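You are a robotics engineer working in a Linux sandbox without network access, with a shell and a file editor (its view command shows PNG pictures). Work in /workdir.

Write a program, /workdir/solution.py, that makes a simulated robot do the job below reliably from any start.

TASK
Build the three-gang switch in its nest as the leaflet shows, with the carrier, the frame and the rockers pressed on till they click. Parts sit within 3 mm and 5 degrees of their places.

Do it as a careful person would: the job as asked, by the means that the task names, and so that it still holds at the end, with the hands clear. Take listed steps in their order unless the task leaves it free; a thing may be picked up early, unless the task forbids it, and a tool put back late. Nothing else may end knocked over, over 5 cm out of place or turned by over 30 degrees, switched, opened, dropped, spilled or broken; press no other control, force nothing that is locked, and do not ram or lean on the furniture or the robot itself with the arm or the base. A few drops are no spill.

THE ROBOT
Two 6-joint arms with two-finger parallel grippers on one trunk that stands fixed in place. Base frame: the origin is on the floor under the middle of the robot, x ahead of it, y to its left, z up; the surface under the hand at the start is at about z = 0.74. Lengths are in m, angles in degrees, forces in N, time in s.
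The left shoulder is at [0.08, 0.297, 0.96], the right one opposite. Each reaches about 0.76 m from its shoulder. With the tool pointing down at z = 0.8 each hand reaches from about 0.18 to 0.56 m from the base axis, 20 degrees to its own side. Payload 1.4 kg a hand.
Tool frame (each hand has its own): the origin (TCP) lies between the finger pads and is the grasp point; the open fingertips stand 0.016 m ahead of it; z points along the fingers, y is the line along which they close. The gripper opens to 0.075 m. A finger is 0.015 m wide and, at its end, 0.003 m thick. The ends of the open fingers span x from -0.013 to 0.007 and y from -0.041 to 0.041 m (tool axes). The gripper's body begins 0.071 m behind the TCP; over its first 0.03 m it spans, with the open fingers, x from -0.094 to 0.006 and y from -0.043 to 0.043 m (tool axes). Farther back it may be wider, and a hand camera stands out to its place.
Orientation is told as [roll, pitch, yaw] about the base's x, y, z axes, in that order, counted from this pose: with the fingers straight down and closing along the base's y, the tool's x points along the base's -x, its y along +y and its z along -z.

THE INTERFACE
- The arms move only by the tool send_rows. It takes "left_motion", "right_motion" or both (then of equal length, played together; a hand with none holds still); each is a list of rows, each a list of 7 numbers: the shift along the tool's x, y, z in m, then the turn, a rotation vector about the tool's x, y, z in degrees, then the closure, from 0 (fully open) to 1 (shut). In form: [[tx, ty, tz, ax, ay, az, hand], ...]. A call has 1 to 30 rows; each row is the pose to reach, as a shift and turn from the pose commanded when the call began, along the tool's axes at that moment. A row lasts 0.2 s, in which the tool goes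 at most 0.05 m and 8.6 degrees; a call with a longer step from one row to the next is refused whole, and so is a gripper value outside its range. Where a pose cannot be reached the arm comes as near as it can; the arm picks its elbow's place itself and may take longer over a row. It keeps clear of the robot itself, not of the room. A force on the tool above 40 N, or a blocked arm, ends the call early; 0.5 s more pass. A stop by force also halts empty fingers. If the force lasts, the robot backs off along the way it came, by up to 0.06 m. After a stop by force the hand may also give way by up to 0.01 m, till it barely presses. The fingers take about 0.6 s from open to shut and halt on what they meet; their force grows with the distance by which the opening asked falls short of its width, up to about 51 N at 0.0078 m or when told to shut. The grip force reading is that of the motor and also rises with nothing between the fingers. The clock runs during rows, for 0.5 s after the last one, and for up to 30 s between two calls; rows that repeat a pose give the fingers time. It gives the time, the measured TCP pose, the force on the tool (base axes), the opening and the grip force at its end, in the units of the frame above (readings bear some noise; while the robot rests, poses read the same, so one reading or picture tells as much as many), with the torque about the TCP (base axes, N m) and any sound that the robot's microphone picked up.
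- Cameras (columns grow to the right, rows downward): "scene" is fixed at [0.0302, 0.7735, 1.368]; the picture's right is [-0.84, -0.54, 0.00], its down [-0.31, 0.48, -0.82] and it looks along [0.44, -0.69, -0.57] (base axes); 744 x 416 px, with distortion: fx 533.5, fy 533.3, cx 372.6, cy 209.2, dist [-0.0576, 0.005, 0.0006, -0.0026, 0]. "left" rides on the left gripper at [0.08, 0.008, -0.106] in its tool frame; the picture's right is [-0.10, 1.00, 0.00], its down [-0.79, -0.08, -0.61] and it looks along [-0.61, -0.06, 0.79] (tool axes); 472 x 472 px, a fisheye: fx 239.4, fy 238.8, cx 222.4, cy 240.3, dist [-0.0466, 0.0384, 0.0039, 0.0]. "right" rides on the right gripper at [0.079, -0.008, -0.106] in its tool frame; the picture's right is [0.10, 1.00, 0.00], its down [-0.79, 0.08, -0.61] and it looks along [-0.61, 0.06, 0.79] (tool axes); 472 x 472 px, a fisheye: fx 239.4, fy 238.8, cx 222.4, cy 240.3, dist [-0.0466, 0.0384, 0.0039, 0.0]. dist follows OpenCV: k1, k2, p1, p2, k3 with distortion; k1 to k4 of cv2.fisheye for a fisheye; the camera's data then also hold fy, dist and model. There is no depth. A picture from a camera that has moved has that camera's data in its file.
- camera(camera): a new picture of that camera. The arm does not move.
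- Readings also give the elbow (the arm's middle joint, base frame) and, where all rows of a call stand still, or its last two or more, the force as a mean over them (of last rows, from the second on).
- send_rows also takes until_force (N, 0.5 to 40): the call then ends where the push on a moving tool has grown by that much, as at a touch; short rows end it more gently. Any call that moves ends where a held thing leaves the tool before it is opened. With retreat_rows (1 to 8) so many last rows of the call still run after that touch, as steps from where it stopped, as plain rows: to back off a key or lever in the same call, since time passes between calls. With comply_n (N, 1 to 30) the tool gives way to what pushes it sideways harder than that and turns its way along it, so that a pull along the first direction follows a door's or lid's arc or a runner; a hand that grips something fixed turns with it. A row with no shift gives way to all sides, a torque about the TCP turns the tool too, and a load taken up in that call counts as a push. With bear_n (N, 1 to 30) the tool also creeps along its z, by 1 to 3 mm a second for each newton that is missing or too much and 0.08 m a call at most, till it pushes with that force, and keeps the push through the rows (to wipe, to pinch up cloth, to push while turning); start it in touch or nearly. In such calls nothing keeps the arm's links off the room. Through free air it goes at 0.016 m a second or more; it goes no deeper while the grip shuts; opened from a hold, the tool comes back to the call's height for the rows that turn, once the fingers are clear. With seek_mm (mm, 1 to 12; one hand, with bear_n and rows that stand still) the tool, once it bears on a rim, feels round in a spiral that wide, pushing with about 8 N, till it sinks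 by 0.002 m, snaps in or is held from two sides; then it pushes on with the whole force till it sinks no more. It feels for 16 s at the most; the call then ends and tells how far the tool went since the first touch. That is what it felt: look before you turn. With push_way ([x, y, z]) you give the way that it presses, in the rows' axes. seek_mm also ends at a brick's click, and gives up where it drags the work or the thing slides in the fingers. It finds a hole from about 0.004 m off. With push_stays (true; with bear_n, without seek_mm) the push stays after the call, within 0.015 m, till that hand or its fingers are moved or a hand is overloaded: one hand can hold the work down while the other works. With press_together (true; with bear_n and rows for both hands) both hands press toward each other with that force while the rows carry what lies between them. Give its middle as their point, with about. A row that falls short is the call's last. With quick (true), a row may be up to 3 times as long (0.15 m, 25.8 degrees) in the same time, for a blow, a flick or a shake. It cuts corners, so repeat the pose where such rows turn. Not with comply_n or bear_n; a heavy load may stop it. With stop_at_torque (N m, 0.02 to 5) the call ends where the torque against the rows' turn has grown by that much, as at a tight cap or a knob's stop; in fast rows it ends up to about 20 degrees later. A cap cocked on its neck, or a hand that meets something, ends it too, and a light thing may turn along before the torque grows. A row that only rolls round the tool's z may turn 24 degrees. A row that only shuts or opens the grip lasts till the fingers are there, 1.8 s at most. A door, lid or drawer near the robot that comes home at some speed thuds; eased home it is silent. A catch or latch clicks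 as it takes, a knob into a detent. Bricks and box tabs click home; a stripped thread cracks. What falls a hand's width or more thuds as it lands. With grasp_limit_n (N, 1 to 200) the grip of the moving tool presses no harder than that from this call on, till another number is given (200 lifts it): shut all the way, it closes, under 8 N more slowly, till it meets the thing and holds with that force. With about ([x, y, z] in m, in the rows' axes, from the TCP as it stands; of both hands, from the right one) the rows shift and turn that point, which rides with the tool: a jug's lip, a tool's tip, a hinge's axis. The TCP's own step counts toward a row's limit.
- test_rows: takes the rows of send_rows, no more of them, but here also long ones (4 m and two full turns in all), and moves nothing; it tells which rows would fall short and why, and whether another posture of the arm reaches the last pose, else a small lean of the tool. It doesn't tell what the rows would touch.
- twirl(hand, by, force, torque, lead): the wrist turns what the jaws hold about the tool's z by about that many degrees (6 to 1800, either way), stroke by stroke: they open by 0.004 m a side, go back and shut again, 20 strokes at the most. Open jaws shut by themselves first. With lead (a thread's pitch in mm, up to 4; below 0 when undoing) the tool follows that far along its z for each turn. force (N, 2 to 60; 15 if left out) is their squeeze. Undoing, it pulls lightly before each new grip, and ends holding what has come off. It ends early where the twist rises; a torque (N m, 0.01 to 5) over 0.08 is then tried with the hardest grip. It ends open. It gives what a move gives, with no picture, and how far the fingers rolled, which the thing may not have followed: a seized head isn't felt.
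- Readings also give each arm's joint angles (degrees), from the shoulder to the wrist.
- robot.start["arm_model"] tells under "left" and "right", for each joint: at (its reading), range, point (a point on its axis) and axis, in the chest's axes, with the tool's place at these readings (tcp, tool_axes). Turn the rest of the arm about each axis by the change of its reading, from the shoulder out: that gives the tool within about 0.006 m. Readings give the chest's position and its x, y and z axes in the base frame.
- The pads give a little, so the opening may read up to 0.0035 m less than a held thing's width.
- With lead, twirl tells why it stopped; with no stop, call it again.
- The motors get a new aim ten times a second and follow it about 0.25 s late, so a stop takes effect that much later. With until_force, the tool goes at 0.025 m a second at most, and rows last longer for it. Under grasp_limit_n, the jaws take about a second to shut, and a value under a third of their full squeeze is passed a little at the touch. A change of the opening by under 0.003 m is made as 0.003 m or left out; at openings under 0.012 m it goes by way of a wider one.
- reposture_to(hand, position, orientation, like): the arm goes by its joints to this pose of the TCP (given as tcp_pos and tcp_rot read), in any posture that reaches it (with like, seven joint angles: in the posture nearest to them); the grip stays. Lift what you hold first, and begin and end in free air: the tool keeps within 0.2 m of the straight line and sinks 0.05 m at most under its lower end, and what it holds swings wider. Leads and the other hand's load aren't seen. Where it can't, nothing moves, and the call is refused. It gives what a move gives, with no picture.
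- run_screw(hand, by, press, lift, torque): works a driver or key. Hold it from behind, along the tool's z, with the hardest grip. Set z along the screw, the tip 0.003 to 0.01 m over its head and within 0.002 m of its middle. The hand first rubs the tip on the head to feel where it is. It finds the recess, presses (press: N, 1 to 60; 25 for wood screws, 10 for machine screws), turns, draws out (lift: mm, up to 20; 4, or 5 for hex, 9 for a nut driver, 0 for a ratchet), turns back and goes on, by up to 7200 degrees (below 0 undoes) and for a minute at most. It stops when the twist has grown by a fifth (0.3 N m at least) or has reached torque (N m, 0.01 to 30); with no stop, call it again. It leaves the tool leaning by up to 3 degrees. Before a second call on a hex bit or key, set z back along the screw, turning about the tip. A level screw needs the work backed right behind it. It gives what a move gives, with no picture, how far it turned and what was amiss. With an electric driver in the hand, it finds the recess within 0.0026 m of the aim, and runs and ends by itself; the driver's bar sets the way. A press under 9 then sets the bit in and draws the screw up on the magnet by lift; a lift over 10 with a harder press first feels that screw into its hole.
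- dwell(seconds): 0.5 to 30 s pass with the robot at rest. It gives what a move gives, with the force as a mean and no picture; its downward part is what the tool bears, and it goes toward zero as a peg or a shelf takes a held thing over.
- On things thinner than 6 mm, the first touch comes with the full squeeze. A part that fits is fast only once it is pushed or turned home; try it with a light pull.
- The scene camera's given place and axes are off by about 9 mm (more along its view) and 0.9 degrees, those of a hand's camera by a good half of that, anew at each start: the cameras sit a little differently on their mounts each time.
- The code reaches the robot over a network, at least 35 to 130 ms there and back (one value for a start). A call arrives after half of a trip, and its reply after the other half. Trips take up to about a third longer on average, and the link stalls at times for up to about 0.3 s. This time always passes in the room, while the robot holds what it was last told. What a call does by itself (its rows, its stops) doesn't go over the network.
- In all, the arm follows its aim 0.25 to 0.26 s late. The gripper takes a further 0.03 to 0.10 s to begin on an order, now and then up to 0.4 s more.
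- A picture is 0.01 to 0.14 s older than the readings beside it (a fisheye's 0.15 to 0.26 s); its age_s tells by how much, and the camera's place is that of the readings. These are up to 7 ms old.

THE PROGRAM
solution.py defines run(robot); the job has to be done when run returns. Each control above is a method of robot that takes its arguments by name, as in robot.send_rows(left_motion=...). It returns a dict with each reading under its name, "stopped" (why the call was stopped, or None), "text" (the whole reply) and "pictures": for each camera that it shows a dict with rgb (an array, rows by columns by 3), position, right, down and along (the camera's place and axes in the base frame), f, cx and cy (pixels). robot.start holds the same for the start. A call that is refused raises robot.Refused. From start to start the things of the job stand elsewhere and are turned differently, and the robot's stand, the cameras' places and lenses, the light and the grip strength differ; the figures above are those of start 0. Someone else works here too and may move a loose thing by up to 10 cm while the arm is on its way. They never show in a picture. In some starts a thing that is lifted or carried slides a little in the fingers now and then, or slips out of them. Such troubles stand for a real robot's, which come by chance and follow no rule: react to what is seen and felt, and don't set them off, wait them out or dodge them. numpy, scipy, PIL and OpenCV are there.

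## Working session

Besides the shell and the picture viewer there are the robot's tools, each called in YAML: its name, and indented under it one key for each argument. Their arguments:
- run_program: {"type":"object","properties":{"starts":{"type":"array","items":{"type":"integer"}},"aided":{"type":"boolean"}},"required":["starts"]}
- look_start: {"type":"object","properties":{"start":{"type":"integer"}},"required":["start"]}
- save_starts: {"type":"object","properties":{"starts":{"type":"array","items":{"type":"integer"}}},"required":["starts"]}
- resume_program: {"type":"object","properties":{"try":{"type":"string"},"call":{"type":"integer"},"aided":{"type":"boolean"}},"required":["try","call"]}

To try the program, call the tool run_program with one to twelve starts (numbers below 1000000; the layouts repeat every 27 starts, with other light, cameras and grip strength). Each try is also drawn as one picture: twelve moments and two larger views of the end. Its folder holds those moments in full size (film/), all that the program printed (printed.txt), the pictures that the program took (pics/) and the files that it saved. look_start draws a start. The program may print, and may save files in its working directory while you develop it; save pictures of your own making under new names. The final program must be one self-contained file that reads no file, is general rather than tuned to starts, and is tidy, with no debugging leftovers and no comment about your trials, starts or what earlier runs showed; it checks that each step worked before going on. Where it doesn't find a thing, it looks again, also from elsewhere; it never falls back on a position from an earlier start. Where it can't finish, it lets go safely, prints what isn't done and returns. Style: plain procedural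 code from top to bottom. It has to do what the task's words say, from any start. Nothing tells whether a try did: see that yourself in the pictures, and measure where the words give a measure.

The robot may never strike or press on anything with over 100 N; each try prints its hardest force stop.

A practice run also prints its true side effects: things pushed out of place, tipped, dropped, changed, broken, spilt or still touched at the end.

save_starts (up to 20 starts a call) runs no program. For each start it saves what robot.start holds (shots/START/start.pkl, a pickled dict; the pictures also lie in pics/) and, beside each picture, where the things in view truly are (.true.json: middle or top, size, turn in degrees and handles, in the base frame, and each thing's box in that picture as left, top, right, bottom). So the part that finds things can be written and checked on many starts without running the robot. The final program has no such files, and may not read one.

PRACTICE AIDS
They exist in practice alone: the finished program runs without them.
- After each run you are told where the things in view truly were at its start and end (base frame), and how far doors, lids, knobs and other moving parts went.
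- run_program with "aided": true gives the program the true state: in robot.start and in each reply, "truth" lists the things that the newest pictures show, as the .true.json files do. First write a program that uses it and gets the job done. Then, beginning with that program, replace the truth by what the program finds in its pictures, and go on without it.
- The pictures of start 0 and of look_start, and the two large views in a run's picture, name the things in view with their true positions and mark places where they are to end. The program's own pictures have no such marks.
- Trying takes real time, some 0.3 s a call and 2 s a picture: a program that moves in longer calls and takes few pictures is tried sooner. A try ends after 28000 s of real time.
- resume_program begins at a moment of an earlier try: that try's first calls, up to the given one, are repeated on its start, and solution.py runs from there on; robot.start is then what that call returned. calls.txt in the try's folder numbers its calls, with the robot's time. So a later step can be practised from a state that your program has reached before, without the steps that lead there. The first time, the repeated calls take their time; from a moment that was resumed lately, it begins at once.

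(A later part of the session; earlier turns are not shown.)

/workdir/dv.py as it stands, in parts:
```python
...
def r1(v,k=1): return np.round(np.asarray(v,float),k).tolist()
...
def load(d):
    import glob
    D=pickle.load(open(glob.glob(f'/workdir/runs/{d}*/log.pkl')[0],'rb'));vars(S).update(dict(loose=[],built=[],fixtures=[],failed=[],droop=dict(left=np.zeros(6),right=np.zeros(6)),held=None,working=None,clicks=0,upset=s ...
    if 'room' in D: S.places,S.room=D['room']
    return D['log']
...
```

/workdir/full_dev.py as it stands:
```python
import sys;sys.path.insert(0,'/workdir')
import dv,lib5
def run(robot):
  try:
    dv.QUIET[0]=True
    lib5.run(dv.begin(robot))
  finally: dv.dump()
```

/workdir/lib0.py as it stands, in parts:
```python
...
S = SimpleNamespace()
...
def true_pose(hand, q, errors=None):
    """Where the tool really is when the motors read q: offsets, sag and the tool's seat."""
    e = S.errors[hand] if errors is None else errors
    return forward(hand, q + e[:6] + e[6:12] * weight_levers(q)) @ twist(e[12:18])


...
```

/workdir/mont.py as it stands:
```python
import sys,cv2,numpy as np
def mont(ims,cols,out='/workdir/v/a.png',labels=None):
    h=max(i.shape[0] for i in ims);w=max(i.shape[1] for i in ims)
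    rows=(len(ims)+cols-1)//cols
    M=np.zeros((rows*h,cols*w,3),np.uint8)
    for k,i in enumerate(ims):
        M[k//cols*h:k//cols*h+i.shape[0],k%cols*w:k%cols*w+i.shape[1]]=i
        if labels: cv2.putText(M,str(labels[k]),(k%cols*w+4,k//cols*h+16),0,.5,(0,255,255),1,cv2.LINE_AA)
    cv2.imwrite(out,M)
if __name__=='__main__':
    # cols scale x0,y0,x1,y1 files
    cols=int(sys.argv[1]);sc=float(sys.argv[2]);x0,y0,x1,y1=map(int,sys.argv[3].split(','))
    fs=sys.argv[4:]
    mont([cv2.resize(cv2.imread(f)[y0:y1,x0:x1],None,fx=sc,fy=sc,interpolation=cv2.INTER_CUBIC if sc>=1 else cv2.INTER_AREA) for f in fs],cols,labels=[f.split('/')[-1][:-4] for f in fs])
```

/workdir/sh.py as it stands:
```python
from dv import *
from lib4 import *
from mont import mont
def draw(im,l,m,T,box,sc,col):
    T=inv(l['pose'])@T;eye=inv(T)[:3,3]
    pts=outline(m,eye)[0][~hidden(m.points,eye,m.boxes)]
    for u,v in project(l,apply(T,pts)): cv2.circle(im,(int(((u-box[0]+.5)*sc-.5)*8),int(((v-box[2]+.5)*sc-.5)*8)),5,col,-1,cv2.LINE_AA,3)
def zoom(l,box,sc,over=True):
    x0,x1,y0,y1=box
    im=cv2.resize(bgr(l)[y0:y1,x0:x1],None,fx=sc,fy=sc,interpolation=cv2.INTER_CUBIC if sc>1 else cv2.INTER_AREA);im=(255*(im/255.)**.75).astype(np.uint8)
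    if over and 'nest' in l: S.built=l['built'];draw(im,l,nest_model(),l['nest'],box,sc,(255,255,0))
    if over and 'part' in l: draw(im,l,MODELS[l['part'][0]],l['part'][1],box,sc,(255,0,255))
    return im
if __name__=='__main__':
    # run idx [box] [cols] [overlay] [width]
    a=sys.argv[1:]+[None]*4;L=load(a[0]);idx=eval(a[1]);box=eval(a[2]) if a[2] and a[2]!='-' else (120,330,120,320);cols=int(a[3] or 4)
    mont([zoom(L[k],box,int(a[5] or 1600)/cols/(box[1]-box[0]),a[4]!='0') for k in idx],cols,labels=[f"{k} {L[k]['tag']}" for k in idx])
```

run_program:
  starts: [81,82]
  aided: true

```text
start 81: the program ran to its end; ended at 2554 s after 998 calls; force stops 3, the hardest at 40 N; side effects: none; picture: runs/030_start81/film.png
truly, at the start (base frame, m): common bar middle [0.653, 0.076, 0.749], turned 15.0 degrees; neon lamp block middle [0.644, 0.028, 0.749], turned 40.0 degrees; screw terminal middle [0.6, 0.144, 0.749], turned -125.0 degrees; seesaw contact middle [0.326, 0.359, 0.749], turned -108.0 degrees; plunger toggle middle [0.542, -0.225, 0.753], turned -173.0 degrees; screw terminal middle [0.53, 0.501, 0.749], turned -2.0 degrees; seesaw contact middle [0.453, 0.32, 0.749], turned 1.0 degrees; plunger toggle middle [0.378, -0.369, 0.753], turned 17.0 degrees; screw terminal middle [0.635, 0.348, 0.749], turned -46.0 degrees; seesaw contact middle [0.545, 0.161, 0.749], turned 6.0 degrees; plunger toggle middle [0.685, -0.1, 0.753], turned 121.0 degrees; toggle carrier middle [0.367, 0.029, 0.749], turned -115.0 degrees; gold frame middle [0.41, -0.134, 0.744], turned 74.0 degrees; white rocker middle [0.677, -0.05, 0.746], turned -100.0 degrees; white rocker middle [0.612, -0.038, 0.746], turned -159.0 degrees; white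 rocker middle [0.36, -0.086, 0.746], turned 22.0 degrees
truly, at the end (base frame, m): toggle carrier middle [0.518, 0.029, 0.769], turned -90.0 degrees; gold frame middle [0.518, 0.029, 0.779], turned 90.0 degrees; white rocker middle [0.518, 0.029, 0.786], turned -90.0 degrees; white rocker middle [0.518, -0.001, 0.786], turned -90.0 degrees; white rocker middle [0.518, 0.059, 0.786], turned -89.0 degrees; frame rest middle [0.508, -0.32, 0.747], turned -90.0 degrees
The switch is built.

start 82: the program ran to its end; ended at 1509 s after 577 calls; force stops 0; side effects: none; picture: runs/030_start82/film.png
truly, at the start (base frame, m): common bar middle [0.467, 0.367, 0.749], turned 105.0 degrees; neon lamp block middle [0.567, 0.134, 0.749], turned -114.0 degrees; screw terminal middle [0.495, -0.117, 0.749], turned 171.0 degrees; seesaw contact middle [0.635, 0.442, 0.749], turned 152.0 degrees; plunger toggle middle [0.362, -0.048, 0.753], turned 148.0 degrees; screw terminal middle [0.656, 0.192, 0.749], turned 142.0 degrees; seesaw contact middle [0.309, 0.12, 0.749], turned 17.0 degrees; plunger toggle middle [0.32, -0.101, 0.753], turned 64.0 degrees; screw terminal middle [0.528, 0.143, 0.749], turned 180.0 degrees; seesaw contact middle [0.419, -0.019, 0.749], turned -109.0 degrees; plunger toggle middle [0.531, -0.085, 0.753], turned -92.0 degrees; toggle carrier middle [0.282, 0.246, 0.749], turned 59.0 degrees; gold frame middle [0.325, -0.363, 0.744], turned 37.0 degrees; white rocker middle [0.285, 0.01, 0.746], turned 129.0 degrees; white rocker middle [0.447, 0.13, 0.746], turned 39.0 degrees; white rocker middle [0.512, -0.186, 0.746], turned -90.0 degrees
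truly, at the end (base frame, m): common bar middle [0.535, 0.031, 0.763], turned 90.0 degrees; neon lamp block middle [0.516, -0.017, 0.768], turned -116.0 degrees; screw terminal middle [0.501, 0.031, 0.763], turned 90.0 degrees; seesaw contact middle [0.518, 0.06, 0.763], turned 89.0 degrees; plunger toggle middle [0.362, -0.048, 0.753], turned 148.0 degrees; screw terminal middle [0.501, 0.061, 0.763], turned -90.0 degrees; seesaw contact middle [0.518, 0.031, 0.763], turned 89.0 degrees; plunger toggle middle [0.32, -0.101, 0.753], turned 64.0 degrees; screw terminal middle [0.5, 0.0, 0.763], turned -91.0 degrees; seesaw contact middle [0.518, 0.001, 0.763], turned -91.0 degrees; plunger toggle middle [0.531, -0.085, 0.753], turned -92.0 degrees; toggle carrier middle [0.282, 0.246, 0.749], turned 59.0 degrees; gold frame middle [0.325, -0.363, 0.744], turned 37.0 degrees; white rocker middle [0.285, 0.01, 0.746], turned 129.0 degrees; white rocker middle [0.447, 0.13, 0.746], turned 39.0 degrees; white rocker middle [0.512, -0.186, 0.746], turned -90.0 degrees
Not built in: lamp 1, carrier 1, toggle 1, toggle 2, toggle 3, frame 1, rocker 1, rocker 2, rocker 3
```

```bash
cd /workdir && grep -v "offer\|nest\|held 0\|mount" runs/030_start81/notes.txt | cut -c1-170 | grep -v "^[0-9/]* press\|== held" | head -190
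```

```text
== ready call 82 t 129
84/36 close bar 0.73 [0.649, 0.076] [-1.2 -1.6 -0.0|0.2 0.1 0.0]
84/36 PLAN bar 0 5.6 l sk0 way 0 tilt 33 tip [-27.3, 0.0, 13.5] 
86/37 pre 0.83 0.79 [2.5 0.3 0.2|-0.3 -0.2 0.1]
93/37 off [0.7, 0.8, 1.0] jump [-1.2, 0.4, -3.8] w -0.9
94/38 shut 0.69 [-1.9 -0.5 1.2|0.0 -0.1 0.2]
98/39 miss [-1.7 -1.5 17.9|-0.5 0.6 0.2]
101/40 miss [-6.8 1.2 6.8|0.1 1.4 0.3]
102/40 REPLY stopped in row 13 (left hand): the force on the tool passed its limit at 40 N (the readings are from after the stop); the commanded pose is now the measured 
103/41 miss [3.1 -0.9 7.3|1.8 -1.3 -0.1]
105/42 miss [1.9 -0.8 4.2|0.0 0.9 0.0]
112/43 miss [-0.6 0.8 20.8|-0.5 0.3 -0.0]
115/44 miss [-1.5 0.3 8.6|0.7 0.3 0.2]
117/45 miss [-0.7 2.0 8.8|1.1 0.5 -0.0]
119/46 miss [1.2 1.1 8.2|1.3 0.4 0.0]
122/47 miss [-1.0 -0.5 21.0|-0.2 0.2 0.2]
125/48 miss [-3.2 -0.2 8.0|0.4 0.6 0.0]
127/49 miss [3.0 -0.5 5.7|0.3 -0.0 -0.1]
129/50 miss [2.5 -0.9 5.4|0.2 0.3 -0.5]
134/51 laid [-0.2 1.8 -0.5|0.3 -0.1 0.2]
139/52 close bar 0.62 [0.422, 0.181] [-1.5 0.4 -0.3|-0.0 -1.2 179.6]
139/52 PLAN bar 0 3.2 l sk0 way 180 tilt 21 tip [-2.7, 0.0, 12.0] 
141/53 pre 0.82 0.71 [1.4 0.3 -0.4|0.4 -0.2 0.3]
145/53 off [0.5, -0.4, 0.0] jump [-0.8, 0.3, 0.0] w -1.2
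146/54 shut 0.72 [-0.0 0.1 0.2|0.0 -0.0 -0.1]
150/55 miss [1.5 -0.2 21.3|0.1 -0.1 0.1]
152/55 REPLY stopped in row 7 (left hand): the force on the tool passed its limit at 40 N (the readings are from after the stop); the commanded pose is now the measured o
153/56 miss [-0.0 -1.3 10.5|0.1 -0.0 0.1]
155/57 miss [2.2 1.5 2.6|0.4 -0.4 -0.2]
159/58 after [0.83, 0.83, 0.66, 0.65, 0.63, 0.59, 0.53] 0.70 [0.1 -0.3 -0.0|0.4 -0.2 0.2]
159/58 RESULT bar 0 -0.0 0
== done bar0 call 159 t 345
165/59 close contact 0.83 [0.54, 0.162] [-0.8 0.7 -0.0|0.0 -0.1 179.1]
165/59 PLAN contact 0 2.4 l sk0 way -90 tilt 15 tip [0.0, 0.0, 12.0] 
168/60 pre 0.74 0.84 [-1.7 0.6 -0.1|0.0 0.1 0.1]
175/60 off [-0.2, -0.4, 1.2] jump [0.5, 0.0, -0.0] w -1.3
176/61 shut 0.71 [-0.3 0.1 0.5|0.0 0.1 0.0]
180/62 miss [-0.5 0.7 23.4|0.1 -0.0 -0.1]
183/63 miss [0.5 4.8 5.7|13.2 -0.2 -0.0]
185/64 miss [-0.5 5.3 8.6|10.5 -0.0 -0.8]
187/65 miss [-1.0 6.1 9.3|2.9 -0.8 -1.5]
190/66 miss [1.8 -4.2 15.8|-9.4 -0.2 -0.3]
193/67 miss [0.1 2.7 2.4|-12.5 -0.3 -0.3]
197/68 after [0.75, 0.76, 0.71, 0.7, 0.57, 0.56, 0.55] 0.48 [-0.2 -0.1 0.3|0.1 -0.1 -0.2]
197/68 RESULT contact 0 0.3 0
== done contact0 call 197 t 454
199/69 close contact 0.80 [0.445, 0.326] [1.0 -4.1 -0.1|0.0 -0.0 0.1]
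199/69 PLAN contact 2 2.7 l sk0 way 90 tilt 21 tip [0.0, 2.8, 12.0] 
202/70 pre 0.81 0.78 [0.9 -0.7 0.0|0.0 -0.0 -1.7]
205/70 off [-0.4, -0.3, 0.6] jump [-0.0, -0.2, -0.1] w -1.3
206/71 shut 0.76 [-0.5 0.1 0.7|0.0 0.1 0.0]
209/72 miss [-0.8 0.2 18.8|0.1 0.8 0.1]
212/73 miss [-0.7 -5.2 6.6|-13.0 -0.3 0.2]
214/74 miss [-0.7 -4.3 6.3|-2.0 0.3 -0.7]
216/75 miss [-0.5 -7.5 9.1|-11.0 0.3 -1.1]
219/76 miss [0.1 6.1 16.3|10.2 0.2 -0.0]
222/77 miss [-1.0 -4.1 3.9|7.9 0.1 -0.4]
224/78 miss [-0.4 -3.2 4.1|-1.2 -0.4 -0.6]
226/79 miss [-0.1 -4.4 6.7|-13.3 -0.0 -0.7]
229/80 miss [-1.1 3.8 18.1|11.8 0.3 -0.1]
232/81 miss [-1.0 -2.3 2.1|-0.4 0.2 -0.0]
236/82 after [0.78, 0.78, 0.73, 0.69, 0.59, 0.57, 0.54] 0.50 [0.1 -0.1 0.3|0.2 0.3 -0.1]
236/82 RESULT contact 2 0.3 0
== done contact2 call 236 t 557
238/83 close contact 0.80 [0.318, 0.361] [0.7 -1.9 -0.0|0.1 -0.3 1.9]
238/83 PLAN contact 1 2.5 l sk0 way -90 tilt 15 tip [0.0, 0.0, 12.0] 
240/84 pre 0.79 0.77 [-0.2 1.4 -0.1|0.0 0.1 -0.9]
243/84 off [-0.3, -0.0, -0.2] jump [0.1, 0.0, -0.0] w -1.3
244/85 shut 0.75 [0.2 -0.0 0.1|0.0 0.0 0.0]
248/86 miss [0.6 0.3 20.0|0.2 -0.4 0.1]
251/87 miss [0.4 3.1 2.3|0.6 -0.3 -0.1]
253/88 miss [0.5 4.2 6.3|12.4 0.1 -0.0]
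255/89 miss [0.1 6.8 9.9|11.9 0.0 -1.2]
258/90 miss [-0.4 -4.2 17.0|-9.3 -0.2 -0.0]
261/91 miss [-4.4 -3.9 17.3|-11.5 0.3 -0.3]
263/92 miss [-3.8 -3.9 19.0|-2.2 1.8 -0.4]
265/93 miss [2.9 5.4 11.8|-0.8 1.1 0.1]
268/94 miss [0.7 0.8 21.3|0.2 -0.4 0.1]
271/95 miss [-7.2 -10.6 19.7|-3.2 1.4 -0.1]
273/96 miss [2.7 9.1 11.0|-0.5 1.0 -0.6]
275/97 miss [0.7 4.9 7.3|13.8 0.4 -0.4]
280/98 laid [0.7 -0.4 0.9|-0.2 0.2 -0.0]
285/99 close contact 0.83 [0.501, 0.181] [-2.4 2.1 18.0|-180.0 -0.2 -0.0]
285/99 PLAN contact 1 22.2 l sk0 way 90 tilt -138 tip [0.0, 0.0, 9.0] -> [0.42, 0.17] 165 up -0.3
288/100 pre 0.60 -0.27 [0.9 -4.5 0.1|-0.1 0.2 2.5]
290/101 close contact 0.80 [0.498, 0.179] [-0.2 3.7 18.0|180.0 0.3 -0.1]
290/101 PLAN contact 1 3.7 l sk0 way -90 tilt 33 tip [-0.0, -5.7, 13.5] 
293/102 pre 0.79 0.78 [1.3 1.9 -0.2|0.0 0.2 -1.1]
296/102 off [-0.3, 0.3, -0.9] jump [0.5, 0.1, 0.2] w -1.3
297/103 shut 0.68 [-0.5 0.0 1.3|0.0 0.1 0.0]
300/104 miss [-0.1 -2.2 18.7|-5.9 -0.2 -0.1]
303/105 miss [-0.0 3.7 5.0|16.6 0.1 0.1]
305/106 miss [0.7 6.7 7.8|11.6 -0.3 -1.0]
307/107 miss [-0.3 9.1 8.0|9.3 -2.2 -1.0]
310/108 miss [0.2 -9.0 19.0|-15.9 -0.3 -0.5]
313/109 miss [0.3 2.2 1.4|6.4 -0.1 0.1]
317/110 after [0.77, 0.77, 0.71, 0.58, 0.53, 0.58, 0.46] 0.43 [0.1 -0.0 0.4|0.1 0.1 -0.1]
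317/110 RESULT contact 1 0.4 0
== done contact1 call 317 t 775
319/111 close terminal 0.83 [0.631, 0.348] [1.1 -0.2 0.0|-0.0 -0.1 7.0]
319/111 PLAN terminal 0 3.5 l sk0 way -90 tilt 24 tip [0.0, 0.0, 12.0] 
321/112 pre 0.10 -1.00 [1.6 -0.8 0.0|-0.0 -0.0 0.1]
323/113 close terminal 0.00 [0.63, 0.349] [-0.0 0.0 -0.0|-0.0 0.0 -133.7]
323/113 PLAN terminal 0 NONE
352/127 SURVEY []
355/128 close terminal 0.83 [0.65, 0.421] [-0.4 1.4 0.0|0.0 -0.0 0.3]
355/128 PLAN terminal 0 5.4 l sk0 way -90 tilt 30 tip [-0.0, -4.7, 13.5] 
357/129 pre 0.88 0.81 [-0.6 -1.1 0.1|0.0 -0.0 -1.1]
363/129 off [-0.3, 0.0, -1.4] jump [-1.1, -0.2, -4.0] w -1.1
364/130 shut 0.62 [-2.1 -0.1 0.6|0.0 0.1 -0.0]
367/131 miss [-0.1 -0.6 22.2|0.0 -0.0 -0.4]
370/132 miss [0.7 0.3 7.3|0.3 -0.3 0.2]
372/133 miss [0.0 -0.1 6.8|0.2 -0.5 -0.0]
374/134 miss [-0.4 -0.3 7.2|0.1 -0.4 0.0]
377/135 miss [0.1 0.0 22.5|-0.0 0.0 -0.4]
380/136 miss [0.5 -0.2 7.1|0.2 -0.3 0.1]
382/137 miss [0.0 -0.0 7.1|0.1 -0.2 0.1]
384/138 miss [0.3 0.1 7.0|0.2 -0.2 0.2]
387/139 miss [-0.7 -0.3 24.0|-0.1 0.0 -0.2]
390/140 miss [0.5 -0.2 7.0|0.2 0.1 -0.1]
392/141 miss [0.1 0.4 7.2|0.2 -0.3 -0.1]
394/142 miss [-0.0 -0.9 7.1|0.1 0.1 -0.2]
398/143 laid [0.3 -1.0 0.5|-0.1 0.2 0.2]
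403/144 close terminal 0.78 [0.501, 0.18] [-1.9 0.5 -0.0|0.0 -0.0 -0.6]
403/144 PLAN terminal 0 2.8 l sk0 way -90 tilt 6 tip [0.0, 4.7, 10.5] 
405/145 pre 0.88 0.71 [0.9 0.2 0.0|0.0 0.1 -1.2]
408/145 off [-0.1, -0.2, -0.7] jump [0.0, -0.1, -0.1] w -1.1
409/146 shut 0.69 [0.8 0.1 -0.1|0.0 0.0 -0.0]
412/147 miss [-0.3 -1.2 23.0|-0.0 0.1 0.1]
415/148 miss [0.5 0.7 2.7|0.1 0.4 -0.1]
419/149 after [0.87, 0.88, 0.82, 0.57, 0.45, 0.51, 0.44] 0.64 [0.1 0.0 0.8|0.0 0.1 -0.2]
419/149 RESULT terminal 0 0.8 0
== done terminal0 call 419 t 1020
421/150 close terminal 0.78 [0.525, 0.503] [0.9 -2.2 0.0|0.1 0.1 -178.2]
421/150 PLAN terminal 2 3.0 l sk0 way 90 tilt 18 tip [0.0, 0.0, 12.0] 
424/151 pre 0.91 0.76 [-0.8 -0.3 0.0|-0.0 0.0 -3.1]
427/151 off [-0.8, 0.1, -0.2] jump [1.3, 0.3, 1.6] w -1.1
428/152 shut 0.75 [0.3 0.1 -0.3|0.0 0.0 -0.0]
432/153 miss [-1.9 1.8 24.8|0.3 0.1 0.2]
435/154 miss [-0.8 -1.9 2.1|-0.9 -0.1 -0.1]
439/155 after [0.92, 0.92, 0.58, 0.48, 0.52, 0.55, 0.51] 0.65 [-0.1 0.1 -0.3|-0.0 -0.2 0.0]
439/155 RESULT terminal 2 -0.3 0
== done terminal2 call 439 t 1071
441/156 close terminal 0.78 [0.595, 0.146] [-0.7 -2.1 0.0|0.0 -0.1 9.1]
441/156 PLAN terminal 1 3.1 l sk0 way -90 tilt 21 tip [0.0, 0.0, 12.0] 
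443/157 pre 0.87 0.76 [-0.7 0.8 0.1|0.0 -0.1 -1.9]
452/157 off [0.7, -1.4, 1.6] jump [0.3, 0.7, -0.1] w -1.1
453/158 shut 0.72 [0.6 0.2 -0.7|0.0 0.0 0.0]
456/159 miss [1.7 1.1 20.2|0.5 -0.1 0.1]
459/160 miss [0.8 2.1 1.3|0.7 -0.7 0.1]
463/161 after [0.88, 0.88, 0.82, 0.55, 0.54, 0.46, 0.44] 0.63 [-0.3 0.2 0.5|-0.2 -0.4 -0.2]
463/161 RESULT terminal 1 0.5 0
== done terminal1 call 463 t 1138
465/162 close lamp 0.75 [0.641, 0.028] [1.1 -2.1 0.0|0.0 -0.0 -7.1]
465/162 PLAN lamp 0 6.9 l sk0 way -90 tilt 42 tip [-0.0, -3.0, 10.5] -> [0.44, 0.16] 30 up 1.0
467/163 pre 0.85 0.60 [-3.4 -1.9 0.1|-0.0 0.1 -0.7]
474/163 off [-0.6, -0.9, -1.0] jump [1.5, 1.0, 4.3] w -1.0
475/164 shut 0.73 [-0.8 -0.4 0.3|0.0 0.0 -0.0]
480/165 laid [-0.3 1.2 -2.4|0.2 -0.0 0.1]
485/166 close lamp 0.80 [0.439, 0.161] [-0.1 0.9 -0.0|-0.1 -0.1 6.6]
485/166 PLAN lamp 0 3.9 l sk0 way 0 tilt 24 tip [6.0, 0.0, 12.0] 
487/167 pre 0.91 0.75 [0.4 0.1 -0.1|0.0 -0.0 -5.4]
490/167 off [0.1, 0.3, -0.3] jump [0.7, -0.2, 0.1] w -1.1
491/168 shut 0.74 [-0.8 0.1 0.8|-0.0 -0.0 0.0]
495/169 miss [-1.5 0.8 20.7|-1.3 -6.5 0.0]
498/170 miss [-2.6 -1.1 4.1|0.3 5.5 -0.1]
500/171 miss [1.7 -0.9 4.6|0.1 -13.1 0.4]
502/172 miss [-1.2 -0.3 -0.3|3.1 7.7 -0.3]
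506/173 after [0.92, 0.93, 0.92, 0.64, 0.63, 0.41, 0.44] 0.51 [-0.0 -0.1 0.6|0.1 -0.1 0.0]
506/173 RESULT lamp 0 0.6 0
== done lamp0 call 506 t 1254
508/174 close carrier 0.90 [0.357, 0.026] [1.9 -3.0 0.5|-0.4 0.1 -0.3]
508/174 PLAN carrier 0 2.3 l sk0 way 180 tilt 18 tip [0.0, 0.0, 10.5] 
511/175 pre 0.92 0.90 [-0.5 0.6 -0.3|0.2 0.2 0.0]
514/175 off [0.9, -0.2, -0.3] jump [-0.5, 0.3, 0.6] w -1.1
515/176 shut 0.86 [0.4 -0.0 -0.5|0.1 -0.2 -0.2]
518/177 miss [1.6 0.5 14.2|0.5 -0.1 0.2]
521/178 miss [-0.5 -0.1 2.0|0.0 0.6 -0.1]
526/178 REPLY heard: snap
531/179 after [0.84, 0.84, 0.84, 0.39, 0.37, 0.27, 0.22] 0.89 [-0.0 -0.4 0.5|-0.1 -0.1 -0.1]
531/179 RESULT carrier 0 0.5 1
== done carrier0 call 531 t 1312
534/180 close toggle 0.77 [0.539, -0.227] [1.4 -1.2 -0.0|0.1 -0.0 -179.2]
534/180 PLAN toggle 0 4.0 r sk0 way 90 tilt 27 tip [0.0, 0.0, 21.5] 
537/181 pre 0.72 0.56 [-0.1 0.3 -0.3|-0.1 0.1 1.0]
544/181 off [0.3, -0.4, -1.6] jump [-1.4, -0.0, -0.2] w -1.1
545/182 shut 0.61 [0.6 0.3 0.7|-0.0 0.1 0.0]
549/183 miss [0.5 -2.6 14.9|-0.7 -0.2 -0.2]
552/184 miss [-0.2 2.5 1.7|6.1 0.1 0.0]
556/185 after [0.9, 0.86, 0.84, 0.35, 0.29, 0.2, 0.21] 0.74 [-0.2 0.1 -0.6|-0.3 -0.3 -0.1]
```

View /workdir/runs/030_start81/film.png

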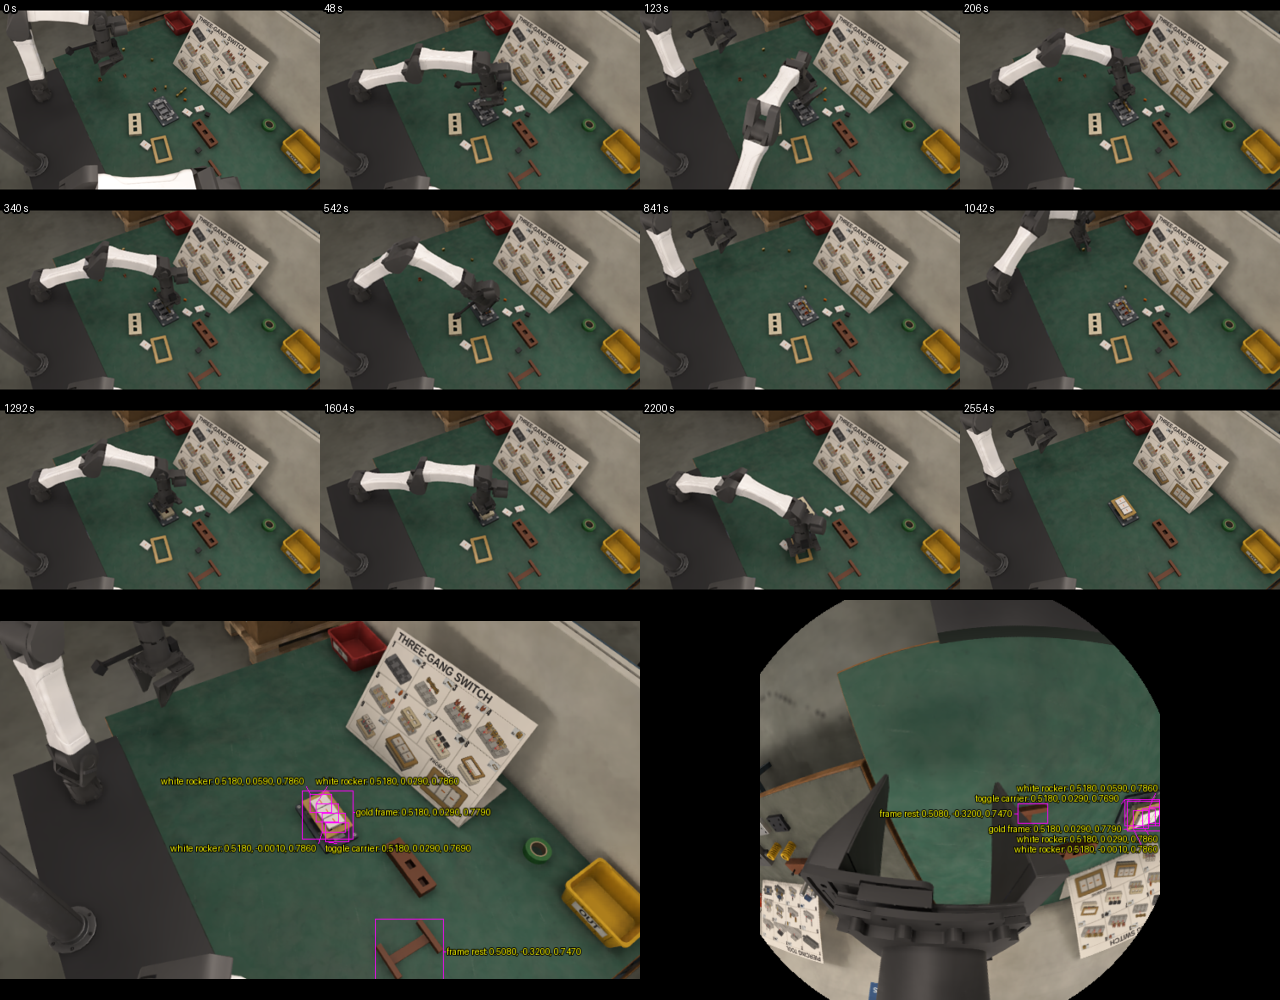

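```bash
cd /workdir && grep -v "offer\|nest\|held 0\|mount" runs/030_start81/notes.txt | cut -c1-150 | grep -v "== held\|close\|pre 0\|shut\|== done" | tail -n +136 | awk '{ $1=""; print }' | head -150
```

```text
 off [0.3, -0.4, -1.6] jump [-1.4, -0.0, -0.2] w -1.1
 miss [0.5 -2.6 14.9|-0.7 -0.2 -0.2]
 miss [-0.2 2.5 1.7|6.1 0.1 0.0]
 after [0.9, 0.86, 0.84, 0.35, 0.29, 0.2, 0.21] 0.74 [-0.2 0.1 -0.6|-0.3 -0.3 -0.1]
 RESULT toggle 0 -0.6 0
 PLAN toggle 2 2.8 r sk0 way -90 tilt 21 tip [0.0, 0.0, 21.5]
 off [0.4, -0.6, 0.0] jump [-0.1, 0.3, 0.0] w -1.1
 miss [1.0 2.0 20.3|5.7 -0.2 -0.2]
 miss [-0.7 1.2 1.7|0.2 0.3 0.1]
 after [0.89, 0.85, 0.51, 0.49, 0.34, 0.35, 0.31] 0.70 [0.2 0.2 -0.1|-0.3 0.3 0.4]
 RESULT toggle 2 -0.1 0
 PLAN toggle 1 9.9 r sk0 way -90 tilt 42 tip [-0.0, -4.0, 20.0] -> [0.3, 0.04] -135 up 1.0
 off [0.7, -0.1, 0.8] jump [-0.3, -0.7, -0.6] w -0.7
 laid [-0.5 1.6 0.3|0.1 0.4 -0.1]
 PLAN toggle 1 2.9 l sk0 way 180 tilt 18 tip [0.0, 0.0, 21.5]
 off [0.5, 0.3, 0.5] jump [-0.5, 0.2, 0.1] w -0.8
 miss [0.9 -0.8 16.7|0.5 0.3 0.1]
 miss [-4.9 0.9 4.8|0.2 15.8 0.1]
 miss [-4.8 -0.5 -0.7|-2.0 6.9 -0.6]
 miss [-3.9 -0.3 -1.3|-3.2 4.8 -0.9]
 miss [16.4 22.4 18.4|-0.4 0.1 0.1]
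 miss [17.8 19.5 13.6|-1.1 -0.9 -0.3]
 miss [17.9 19.5 13.7|-1.3 -1.3 -0.2]
 miss [18.7 20.2 12.8|-1.2 -1.6 -0.2]
 miss [18.6 25.8 14.9|0.2 -0.4 0.0]
 miss [14.7 18.8 13.7|-1.5 -0.1 -0.3]
 miss [15.8 20.0 12.7|-1.3 -0.3 -0.2]
 miss [15.5 18.7 13.8|-1.5 -0.2 -0.1]
 laid [-1.4 2.7 -2.4|0.4 0.2 -0.3]
 PLAN toggle 1 4.7 l sk0 way 0 tilt 27 tip [0.0, 0.0, 21.5]
 off [-0.2, -0.2, -1.0] jump [0.0, -0.0, 0.3] w -0.8
 miss [-1.7 1.2 19.3|-0.2 0.2 0.3]
 miss [-0.6 -0.6 3.1|0.1 0.1 -0.2]
 miss [-0.4 0.1 3.1|1.0 0.2 -0.3]
 miss [-0.9 -0.1 3.1|1.0 0.3 -0.4]
 miss [-2.2 -2.3 17.8|0.0 -2.7 -0.0]
 miss [0.2 5.7 7.8|0.1 -0.3 -0.1]
 REPLY stopped in row 12 (left hand): the force on the tool passed its limit at 40 N (the readings are from after the stop); the commanded pose
 miss [-1.3 0.2 4.4|-0.3 -1.1 -0.1]
 miss [-2.2 -0.5 3.8|-0.1 0.9 0.0]
 miss [-0.8 1.1 17.9|-1.0 -0.0 -0.0]
 miss [-1.5 0.2 4.0|1.7 0.1 0.2]
 miss [-1.8 0.3 3.9|1.5 0.8 0.0]
 miss [-1.8 0.8 3.9|1.5 1.0 0.4]
 laid [0.3 1.1 1.1|0.2 -0.0 -0.0]
 PLAN toggle 1 5.0 r sk0 way 0 tilt 33 tip [0.0, 0.0, 23.0]
 off [-0.8, -0.7, -0.1] jump [0.6, 0.9, 0.3] w -1.1
 miss [2.1 -0.8 21.0|-0.4 -4.0 0.0]
 miss [-2.3 -0.3 4.1|-0.9 1.5 -0.4]
 miss [-1.8 -0.2 4.2|-0.9 0.8 -0.6]
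 miss [-1.5 -0.3 4.2|-0.4 0.7 -0.6]
 miss [-2.4 0.1 14.7|-0.2 2.5 -0.1]
 miss [-5.2 0.5 5.2|-0.1 4.0 -0.1]
 miss [-4.8 -0.3 4.9|-0.1 5.8 -0.6]
 miss [-4.1 0.1 8.6|0.2 -5.7 -1.2]
 miss [2.8 -2.1 17.5|-1.0 0.6 -0.1]
 miss [-4.6 -0.6 5.1|-0.2 3.9 -0.1]
 miss [-7.2 -0.4 5.7|0.0 6.7 -0.5]
 miss [-6.5 0.1 9.1|0.6 -3.0 -1.3]
 laid [-0.1 0.1 1.3|0.2 -0.3 -0.1]
 PLAN toggle 1 NONE
 SURVEY []
 PLAN toggle 1 16.4 r sk0 way -0 tilt -126 tip [0.0, 0.0, 18.5] -> [0.3, -0.25] -165 up 0.0
 off [-0.5, 0.6, -0.3] jump [0.2, -0.3, 0.1] w -1.1
 laid [2.4 -3.5 -4.7|-0.2 1.3 -0.8]
 PLAN toggle 1 6.2 l sk0 way 180 tilt -30 tip [0.0, 0.0, 20.0] -> [0.38, 0.07] 75 up 0.4
 off [-0.3, 0.4, -0.3] jump [0.6, -0.9, 1.6] w -1.1
 laid [1.6 -2.3 -0.3|-0.2 0.0 -0.3]
 PLAN toggle 1 6.0 l sk0 way 0 tilt 27 tip [0.0, 0.0, 21.5]
 off [0.1, -0.3, 0.7] jump [0.1, -0.2, 0.1] w -1.1
 miss [-1.5 1.1 16.8|0.1 0.2 0.2]
 miss [3.8 5.2 13.0|1.6 -1.2 -0.1]
 miss [4.3 1.9 12.9|1.6 -7.5 -0.3]
 miss [0.6 -0.1 5.5|0.7 -8.9 -0.5]
 miss [2.4 1.3 13.7|-0.6 -3.2 0.1]
 miss [1.3 0.9 1.4|1.5 -0.5 -0.1]
 after [0.84, 0.89, 0.89, 0.88, 0.56, 0.55, 0.53] 0.70 [0.1 -0.2 1.4|0.3 -0.1 0.3]
 RESULT toggle 1 1.4 0
 PLAN frame 0 5.1 l sk0 way 180 tilt 24 tip [0.0, 0.0, 6.0]
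 off [1.0, -0.4, 0.5] jump [-0.2, 0.4, -0.3] w -1.3
 miss [2.2 1.0 14.6|0.3 -0.4 0.1]
 miss [-0.7 0.1 1.2|-1.1 -0.9 -0.1]
 press 8 [-2.0, -0.0, 6.0] [0.7 0.6 0.1|0.1 0.3 0.1]
 press 12 [-3.0, 2.0, 9.0] [1.3 -0.2 1.1|0.0 0.4 -0.0]
 press 16 [-1.0, 1.0, 15.0] [2.3 -0.3 1.5|0.1 0.4 -0.0]
 press 20 [-2.0, 1.0, 17.0] [2.9 -1.3 2.6|0.3 0.6 -0.1]
 REPLY heard: snap
 press 24 [-4.0, -0.0, 21.0] [4.1 -2.0 4.3|0.6 0.8 -0.1] heard: snap
 after [0.8, 0.79, 0.77, 0.42, 0.37, 0.29, 0.23] 0.80 [0.6 -0.1 -0.0|0.9 0.3 -0.0]
 RESULT frame 0 -0.0 1
 PLAN rocker 0 2.6 l sk0 way 0 tilt 15 tip [0.0, 0.0, 6.0]
 off [-0.1, -0.3, 0.9] jump [0.2, 0.1, 0.3] w -1.1
 miss [-0.2 -0.1 18.5|0.3 -0.0 0.1]
 miss [0.7 -0.3 1.6|0.3 0.3 0.0]
 press 8 [-6.0, 1.0, 6.0] [1.0 -0.1 0.4|0.3 -0.0 0.1]
 press 12 [-5.0, 2.0, 9.0] [0.7 -0.8 1.6|0.5 0.1 0.1]
 press 16 [-4.0, 2.0, 13.0] [0.9 -0.9 2.4|0.4 0.1 0.1]
 press 20 [-2.0, 1.0, 17.0] [1.5 -1.1 3.1|0.2 -0.0 0.1]
 press 24 [-3.0, 1.0, 21.0] [1.6 -1.9 4.1|0.4 0.1 0.1]
 press 28 [-1.0, 0.0, 23.0] [3.3 -2.8 6.1|0.9 0.4 -0.0]
 after [0.43, 0.75, 0.75, 0.73, 0.48, 0.25, 0.21] 0.81 [0.3 -0.2 2.3|0.2 -0.2 0.8]
 before press 2.3
 press 8 [-2.0, 1.0, 6.0] [-2.1 -0.7 -0.4|0.1 -0.2 -0.0]
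 press 12 [-2.0, 1.0, 9.0] [-1.6 0.1 1.2|-0.0 -0.3 -0.0]
 press 16 [1.0, -0.0, 14.0] [-1.8 -0.0 1.8|-0.0 -0.3 -0.1]
 press 20 [1.0, -1.0, 18.0] [-2.1 0.3 2.9|-0.1 -0.4 -0.0]
 REPLY heard: snap
 press 24 [-2.0, 0.0, 20.0] [-2.8 0.9 4.8|-0.3 -0.6 -0.0] heard: snap
 after [0.66, 0.63, 0.61, 0.52, 0.36, 0.25, 0.19] 0.85 [-0.3 0.2 -0.4|0.1 -0.8 0.4]
 RESULT rocker 0 -0.4 1
 PLAN rocker 2 4.0 r sk0 way 0 tilt 30 tip [0.0, 0.0, 7.5]
 off [0.0, -0.4, -2.1] jump [1.1, 0.9, 3.1] w -1.1
 miss [0.6 0.3 20.2|-0.4 0.9 0.2]
 miss [-1.5 -0.4 2.5|0.2 0.6 -0.3]
 press 8 [2.0, 1.0, 8.0] [2.7 -0.5 -2.2|0.1 0.7 0.3]
 press 12 [-3.0, -2.0, 10.0] [3.6 0.1 -1.2|0.2 0.8 0.1]
 press 16 [-1.0, 0.0, 14.0] [4.8 0.1 -0.7|0.1 1.0 0.3]
 press 20 [-4.0, -2.0, 17.0] [6.3 0.9 0.1|-0.2 1.3 0.4]
 REPLY heard: snap
 press 24 [0.0, 0.0, 21.0] [8.7 2.8 2.3|-0.5 1.5 0.6] heard: snap
 after [0.79, 0.77, 0.57, 0.38, 0.22, 0.19, 0.25] 0.82 [-0.2 0.1 0.9|-0.1 0.2 0.2]
 RESULT rocker 2 0.9 1
 PLAN rocker 1 7.9 r sk12 way -90 tilt 48 tip [-0.0, -6.0, 9.0] -> [0.3, 0.06] -135 up 1.0
 off [-0.0, 1.0, 1.9] jump [0.1, -0.3, 0.3] w -1.3
 laid [-2.5 1.1 2.2|0.1 0.5 0.0]
 PLAN rocker 1 2.9 l sk0 way 0 tilt 18 tip [0.0, 0.0, 6.0]
 off [-0.0, -0.1, 0.4] jump [0.3, 0.1, -0.1] w -1.1
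 miss [-1.0 -0.8 16.1|-0.4 0.1 0.1]
 miss [-0.2 -0.2 2.8|-0.1 0.0 -0.3]
 press 8 [-1.0, 0.0, 6.0] [0.1 -0.3 -1.3|0.1 -0.0 -0.1]
 press 12 [-1.0, -0.0, 11.0] [1.2 -0.1 -0.6|0.1 -0.0 -0.1]
 press 16 [2.0, -2.0, 15.0] [1.3 -0.4 0.5|0.2 0.1 -0.2]
 REPLY heard: snap
 press 20 [-2.0, 3.0, 17.0] [1.7 -1.6 2.6|0.6 0.2 -0.0] heard: snap
 after [0.89, 0.87, 0.64, 0.57, 0.52, 0.36, 0.29] 0.65 [0.2 0.0 -0.0|0.0 0.1 0.3]
 RESULT rocker 1 -0.0 1
```

```bash
cd /workdir; grep -v "offer\|mount" runs/030_start82/notes.txt | cut -c1-150 | tail -32; grep -n "miss \[1[4-9]" -B3 runs/030_start81/notes.txt | head -12; grep -h " off " runs/030_start82/notes.txt
```

```text
548/173 nest 0.67
548/173 miss [1.4 -0.4 24.7|-0.1 -0.2 0.5]
551/174 held 0.60 0.63 [0.1 -0.0 -3.3|-0.0 -13.0 -0.0] 
551/174 nest 0.65
551/174 miss [-2.3 -0.1 4.7|0.2 0.2 -0.3]
553/175 held 0.53 0.64 [-0.0 -0.2 -3.4|-0.0 -13.9 -0.0] SLID
553/175 nest 0.65
553/175 miss [-3.6 0.4 6.6|0.7 14.6 -0.5]
555/176 held 0.50 0.57 [0.2 0.2 -3.0|-0.0 -10.1 0.0] SLID
555/176 nest 0.67
555/176 miss [-3.6 0.1 9.2|-2.7 13.7 -1.6]
558/177 held 0.45 0.73 [1.2 -0.1 4.4|-0.0 8.9 -0.0] SLID
558/177 nest 0.67
558/177 miss [29.5 36.1 15.2|-0.3 -9.2 0.1]
561/178 held 0.68 0.75 [0.9 0.2 -2.0|-0.0 7.5 0.0] SLID
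561/178 nest 0.67
561/178 miss [10.3 29.0 11.8|1.0 -7.6 -0.4]
563/179 held 0.74 0.75 [0.9 0.2 -1.9|-0.0 -1.3 0.0] 
563/179 nest 0.67
563/179 miss [8.3 27.8 12.6|5.1 -0.9 0.4]
565/180 held 0.73 0.74 [0.1 -0.0 -0.1|-0.0 0.7 -0.0] 
565/180 nest 0.67
565/180 miss [8.6 28.6 12.0|5.6 0.3 0.0]
568/181 held 0.75 0.75 [0.1 -0.1 -0.1|-0.0 0.3 0.0] 
568/181 nest 0.68
568/181 miss [5.0 5.7 20.5|0.2 -0.4 0.3]
571/182 held 0.52 0.60 [0.9 0.3 7.5|-0.0 -7.9 0.0] SLID
571/182 nest 0.65
571/182 miss [-1.9 -0.1 2.9|-0.4 8.4 0.1]
575/183 nest 0.70
575/183 after [0.18, 0.38, 0.42, 0.37, 0.59, 0.55, 0.52] 0.68 [0.1 -0.9 8.0|0.9 0.1 0.2]
575/183 RESULT lamp 0 8.0 0
518-616/202 miss [-3.9 -0.3 -1.3|-3.2 4.8 -0.9]
519-619/203 held 0.68 0.71 [-0.9 0.1 1.2|0.0 1.4 -0.0] 
520-619/203 nest 0.85
521:619/203 miss [16.4 22.4 18.4|-0.4 0.1 0.1]
522-622/204 held 0.69 0.71 [-0.6 0.2 0.4|0.0 1.2 -0.0] 
523-622/204 nest 0.87
524:622/204 miss [17.8 19.5 13.6|-1.1 -0.9 -0.3]
525-624/205 held 0.69 0.72 [-0.9 0.0 1.1|0.0 1.6 -0.0] 
526-624/205 nest 0.86
527:624/205 miss [17.9 19.5 13.7|-1.3 -1.3 -0.2]
528-626/206 held 0.71 0.73 [-0.6 0.1 0.4|0.0 1.2 -0.0] 
529-626/206 nest 0.85
91/37 off [0.1, 0.1, 0.1] jump [-0.2, -0.1, -0.0] w -1.1
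110/43 off [0.4, -0.9, 0.1] jump [-0.5, 0.6, -0.7] w -1.1
156/59 off [0.0, 0.3, -0.2] jump [0.1, -0.0, 0.1] w -1.1
176/65 off [-0.4, -0.4, -0.4] jump [-0.6, 0.9, -0.2] w -1.1
194/71 off [-0.5, 0.0, 0.2] jump [0.4, -0.0, -0.0] w -1.1
218/77 off [-1.2, -0.0, -3.4] jump [-0.0, -0.1, -0.1] w -0.8
237/81 off [-0.7, 0.1, -0.6] jump [0.1, 0.4, -0.1] w -1.1
254/85 off [-0.4, 0.6, -0.7] jump [-0.7, 0.4, 0.1] w -1.5
303/101 off [-0.9, -0.1, -0.9] jump [0.1, 0.0, 0.1] w -1.1
321/105 off [-0.1, -0.6, -0.4] jump [-0.1, 0.2, 0.1] w -1.1
344/111 off [-0.2, 0.8, -1.3] jump [0.3, 0.1, 0.2] w -1.1
368/117 off [-0.9, -0.6, -0.9] jump [1.0, 0.3, 1.9] w -1.1
392/123 off [0.8, -1.0, -0.0] jump [-0.1, 0.2, 0.1] w -1.1
444/139 off [0.4, 0.9, 0.7] jump [-0.0, -0.0, -0.1] w -1.1
493/155 off [0.1, -0.2, -1.2] jump [-1.3, -0.6, -0.2] w -1.1
544/171 off [-0.5, 0.3, -0.5] jump [-0.0, 0.0, -0.2] w -1.1
```

```bash
cd /workdir && cat > t20.py <<'E'
from dv import *
from lib5 import *
for r,ks in(('030_start81',range(199,208)),('030_start82',range(173,182))):
    L=load(r);print(r,r1(S.nest[:3,3],4))
    for k in ks:
        l=L[k];print(k,l['call'],r1(np.degrees(l['q'])),r1(l['nest'][:3,3],4),r1(true_pose(l['hand'],l['q'])[:3,3],4))
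E
python t20.py; python sh.py 030_start82 "[173,174,175,176,177,178,182,183]" "(130,330,90,290)" 4 1 1600
```

```text
030_start81 [0.5133, 0.0295, 0.764]
199 609 [29.5, 64.2, 43.1, 62.2, 74.7, -58.4] [0.5125, 0.0287, 0.7647] [0.5137, 0.0359, 0.8147]
200 612 [29.9, 63.8, 48.0, 57.3, 75.1, -58.3] [0.5119, 0.0286, 0.7633] [0.5113, 0.0347, 0.7969]
201 614 [34.2, 81.1, 13.8, 79.3, 88.0, -55.5] [0.5126, 0.0314, 0.7608] [0.5114, 0.032, 0.7976]
202 616 [35.0, 81.8, 13.8, 80.0, 90.5, -55.0] [0.5081, 0.0349, 0.7566] [0.5072, 0.0343, 0.7937]
203 619 [35.5, 79.2, 13.8, 86.6, 92.3, -53.9] [0.5135, 0.0296, 0.7627] [0.4906, 0.0468, 0.8187]
204 622 [35.7, 79.9, 13.8, 85.5, 93.3, -54.0] [0.5141, 0.0275, 0.7621] [0.4937, 0.0458, 0.8135]
205 624 [35.7, 78.2, 17.2, 83.8, 93.7, -53.8] [0.5145, 0.0284, 0.7626] [0.4938, 0.0467, 0.814]
206 626 [35.8, 80.2, 13.8, 86.0, 93.9, -53.9] [0.512, 0.0297, 0.7597] [0.4916, 0.0476, 0.8114]
207 629 [35.5, 76.5, 19.4, 84.0, 92.4, -53.9] [0.5151, 0.029, 0.766] [0.4892, 0.0482, 0.8185]
030_start82 [0.5167, 0.0252, 0.764]
173 548 [31.7, 68.6, 38.2, 58.5, 68.6, -56.5] [0.5171, 0.0242, 0.7647] [0.5168, -0.0164, 0.8046]
174 551 [32.0, 69.4, 41.8, 54.1, 68.3, -56.7] [0.5161, 0.0249, 0.7631] [0.5152, -0.0192, 0.7827]
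175 553 [31.6, 69.8, 40.8, 54.8, 67.6, -57.1] [0.5175, 0.0262, 0.7637] [0.5168, -0.0178, 0.7832]
176 555 [35.4, 77.9, 23.5, 66.9, 79.2, -56.2] [0.5157, 0.0277, 0.7632] [0.5137, -0.0204, 0.7833]
177 558 [38.5, 78.5, 20.6, 79.0, 89.2, -52.8] [0.5156, 0.0253, 0.7642] [0.4791, 0.0043, 0.7934]
178 561 [36.6, 79.5, 19.2, 75.6, 80.5, -54.2] [0.5166, 0.0274, 0.7622] [0.488, -0.0117, 0.7867]
179 563 [33.9, 79.3, 19.7, 75.0, 72.9, -54.8] [0.5177, 0.0275, 0.7624] [0.4909, -0.0106, 0.787]
180 565 [33.4, 78.2, 22.0, 73.6, 71.6, -55.5] [0.5188, 0.0275, 0.7624] [0.4921, -0.0101, 0.787]
181 568 [34.0, 77.4, 21.3, 70.5, 75.2, -55.7] [0.5166, 0.0256, 0.764] [0.5099, -0.0161, 0.797]
```

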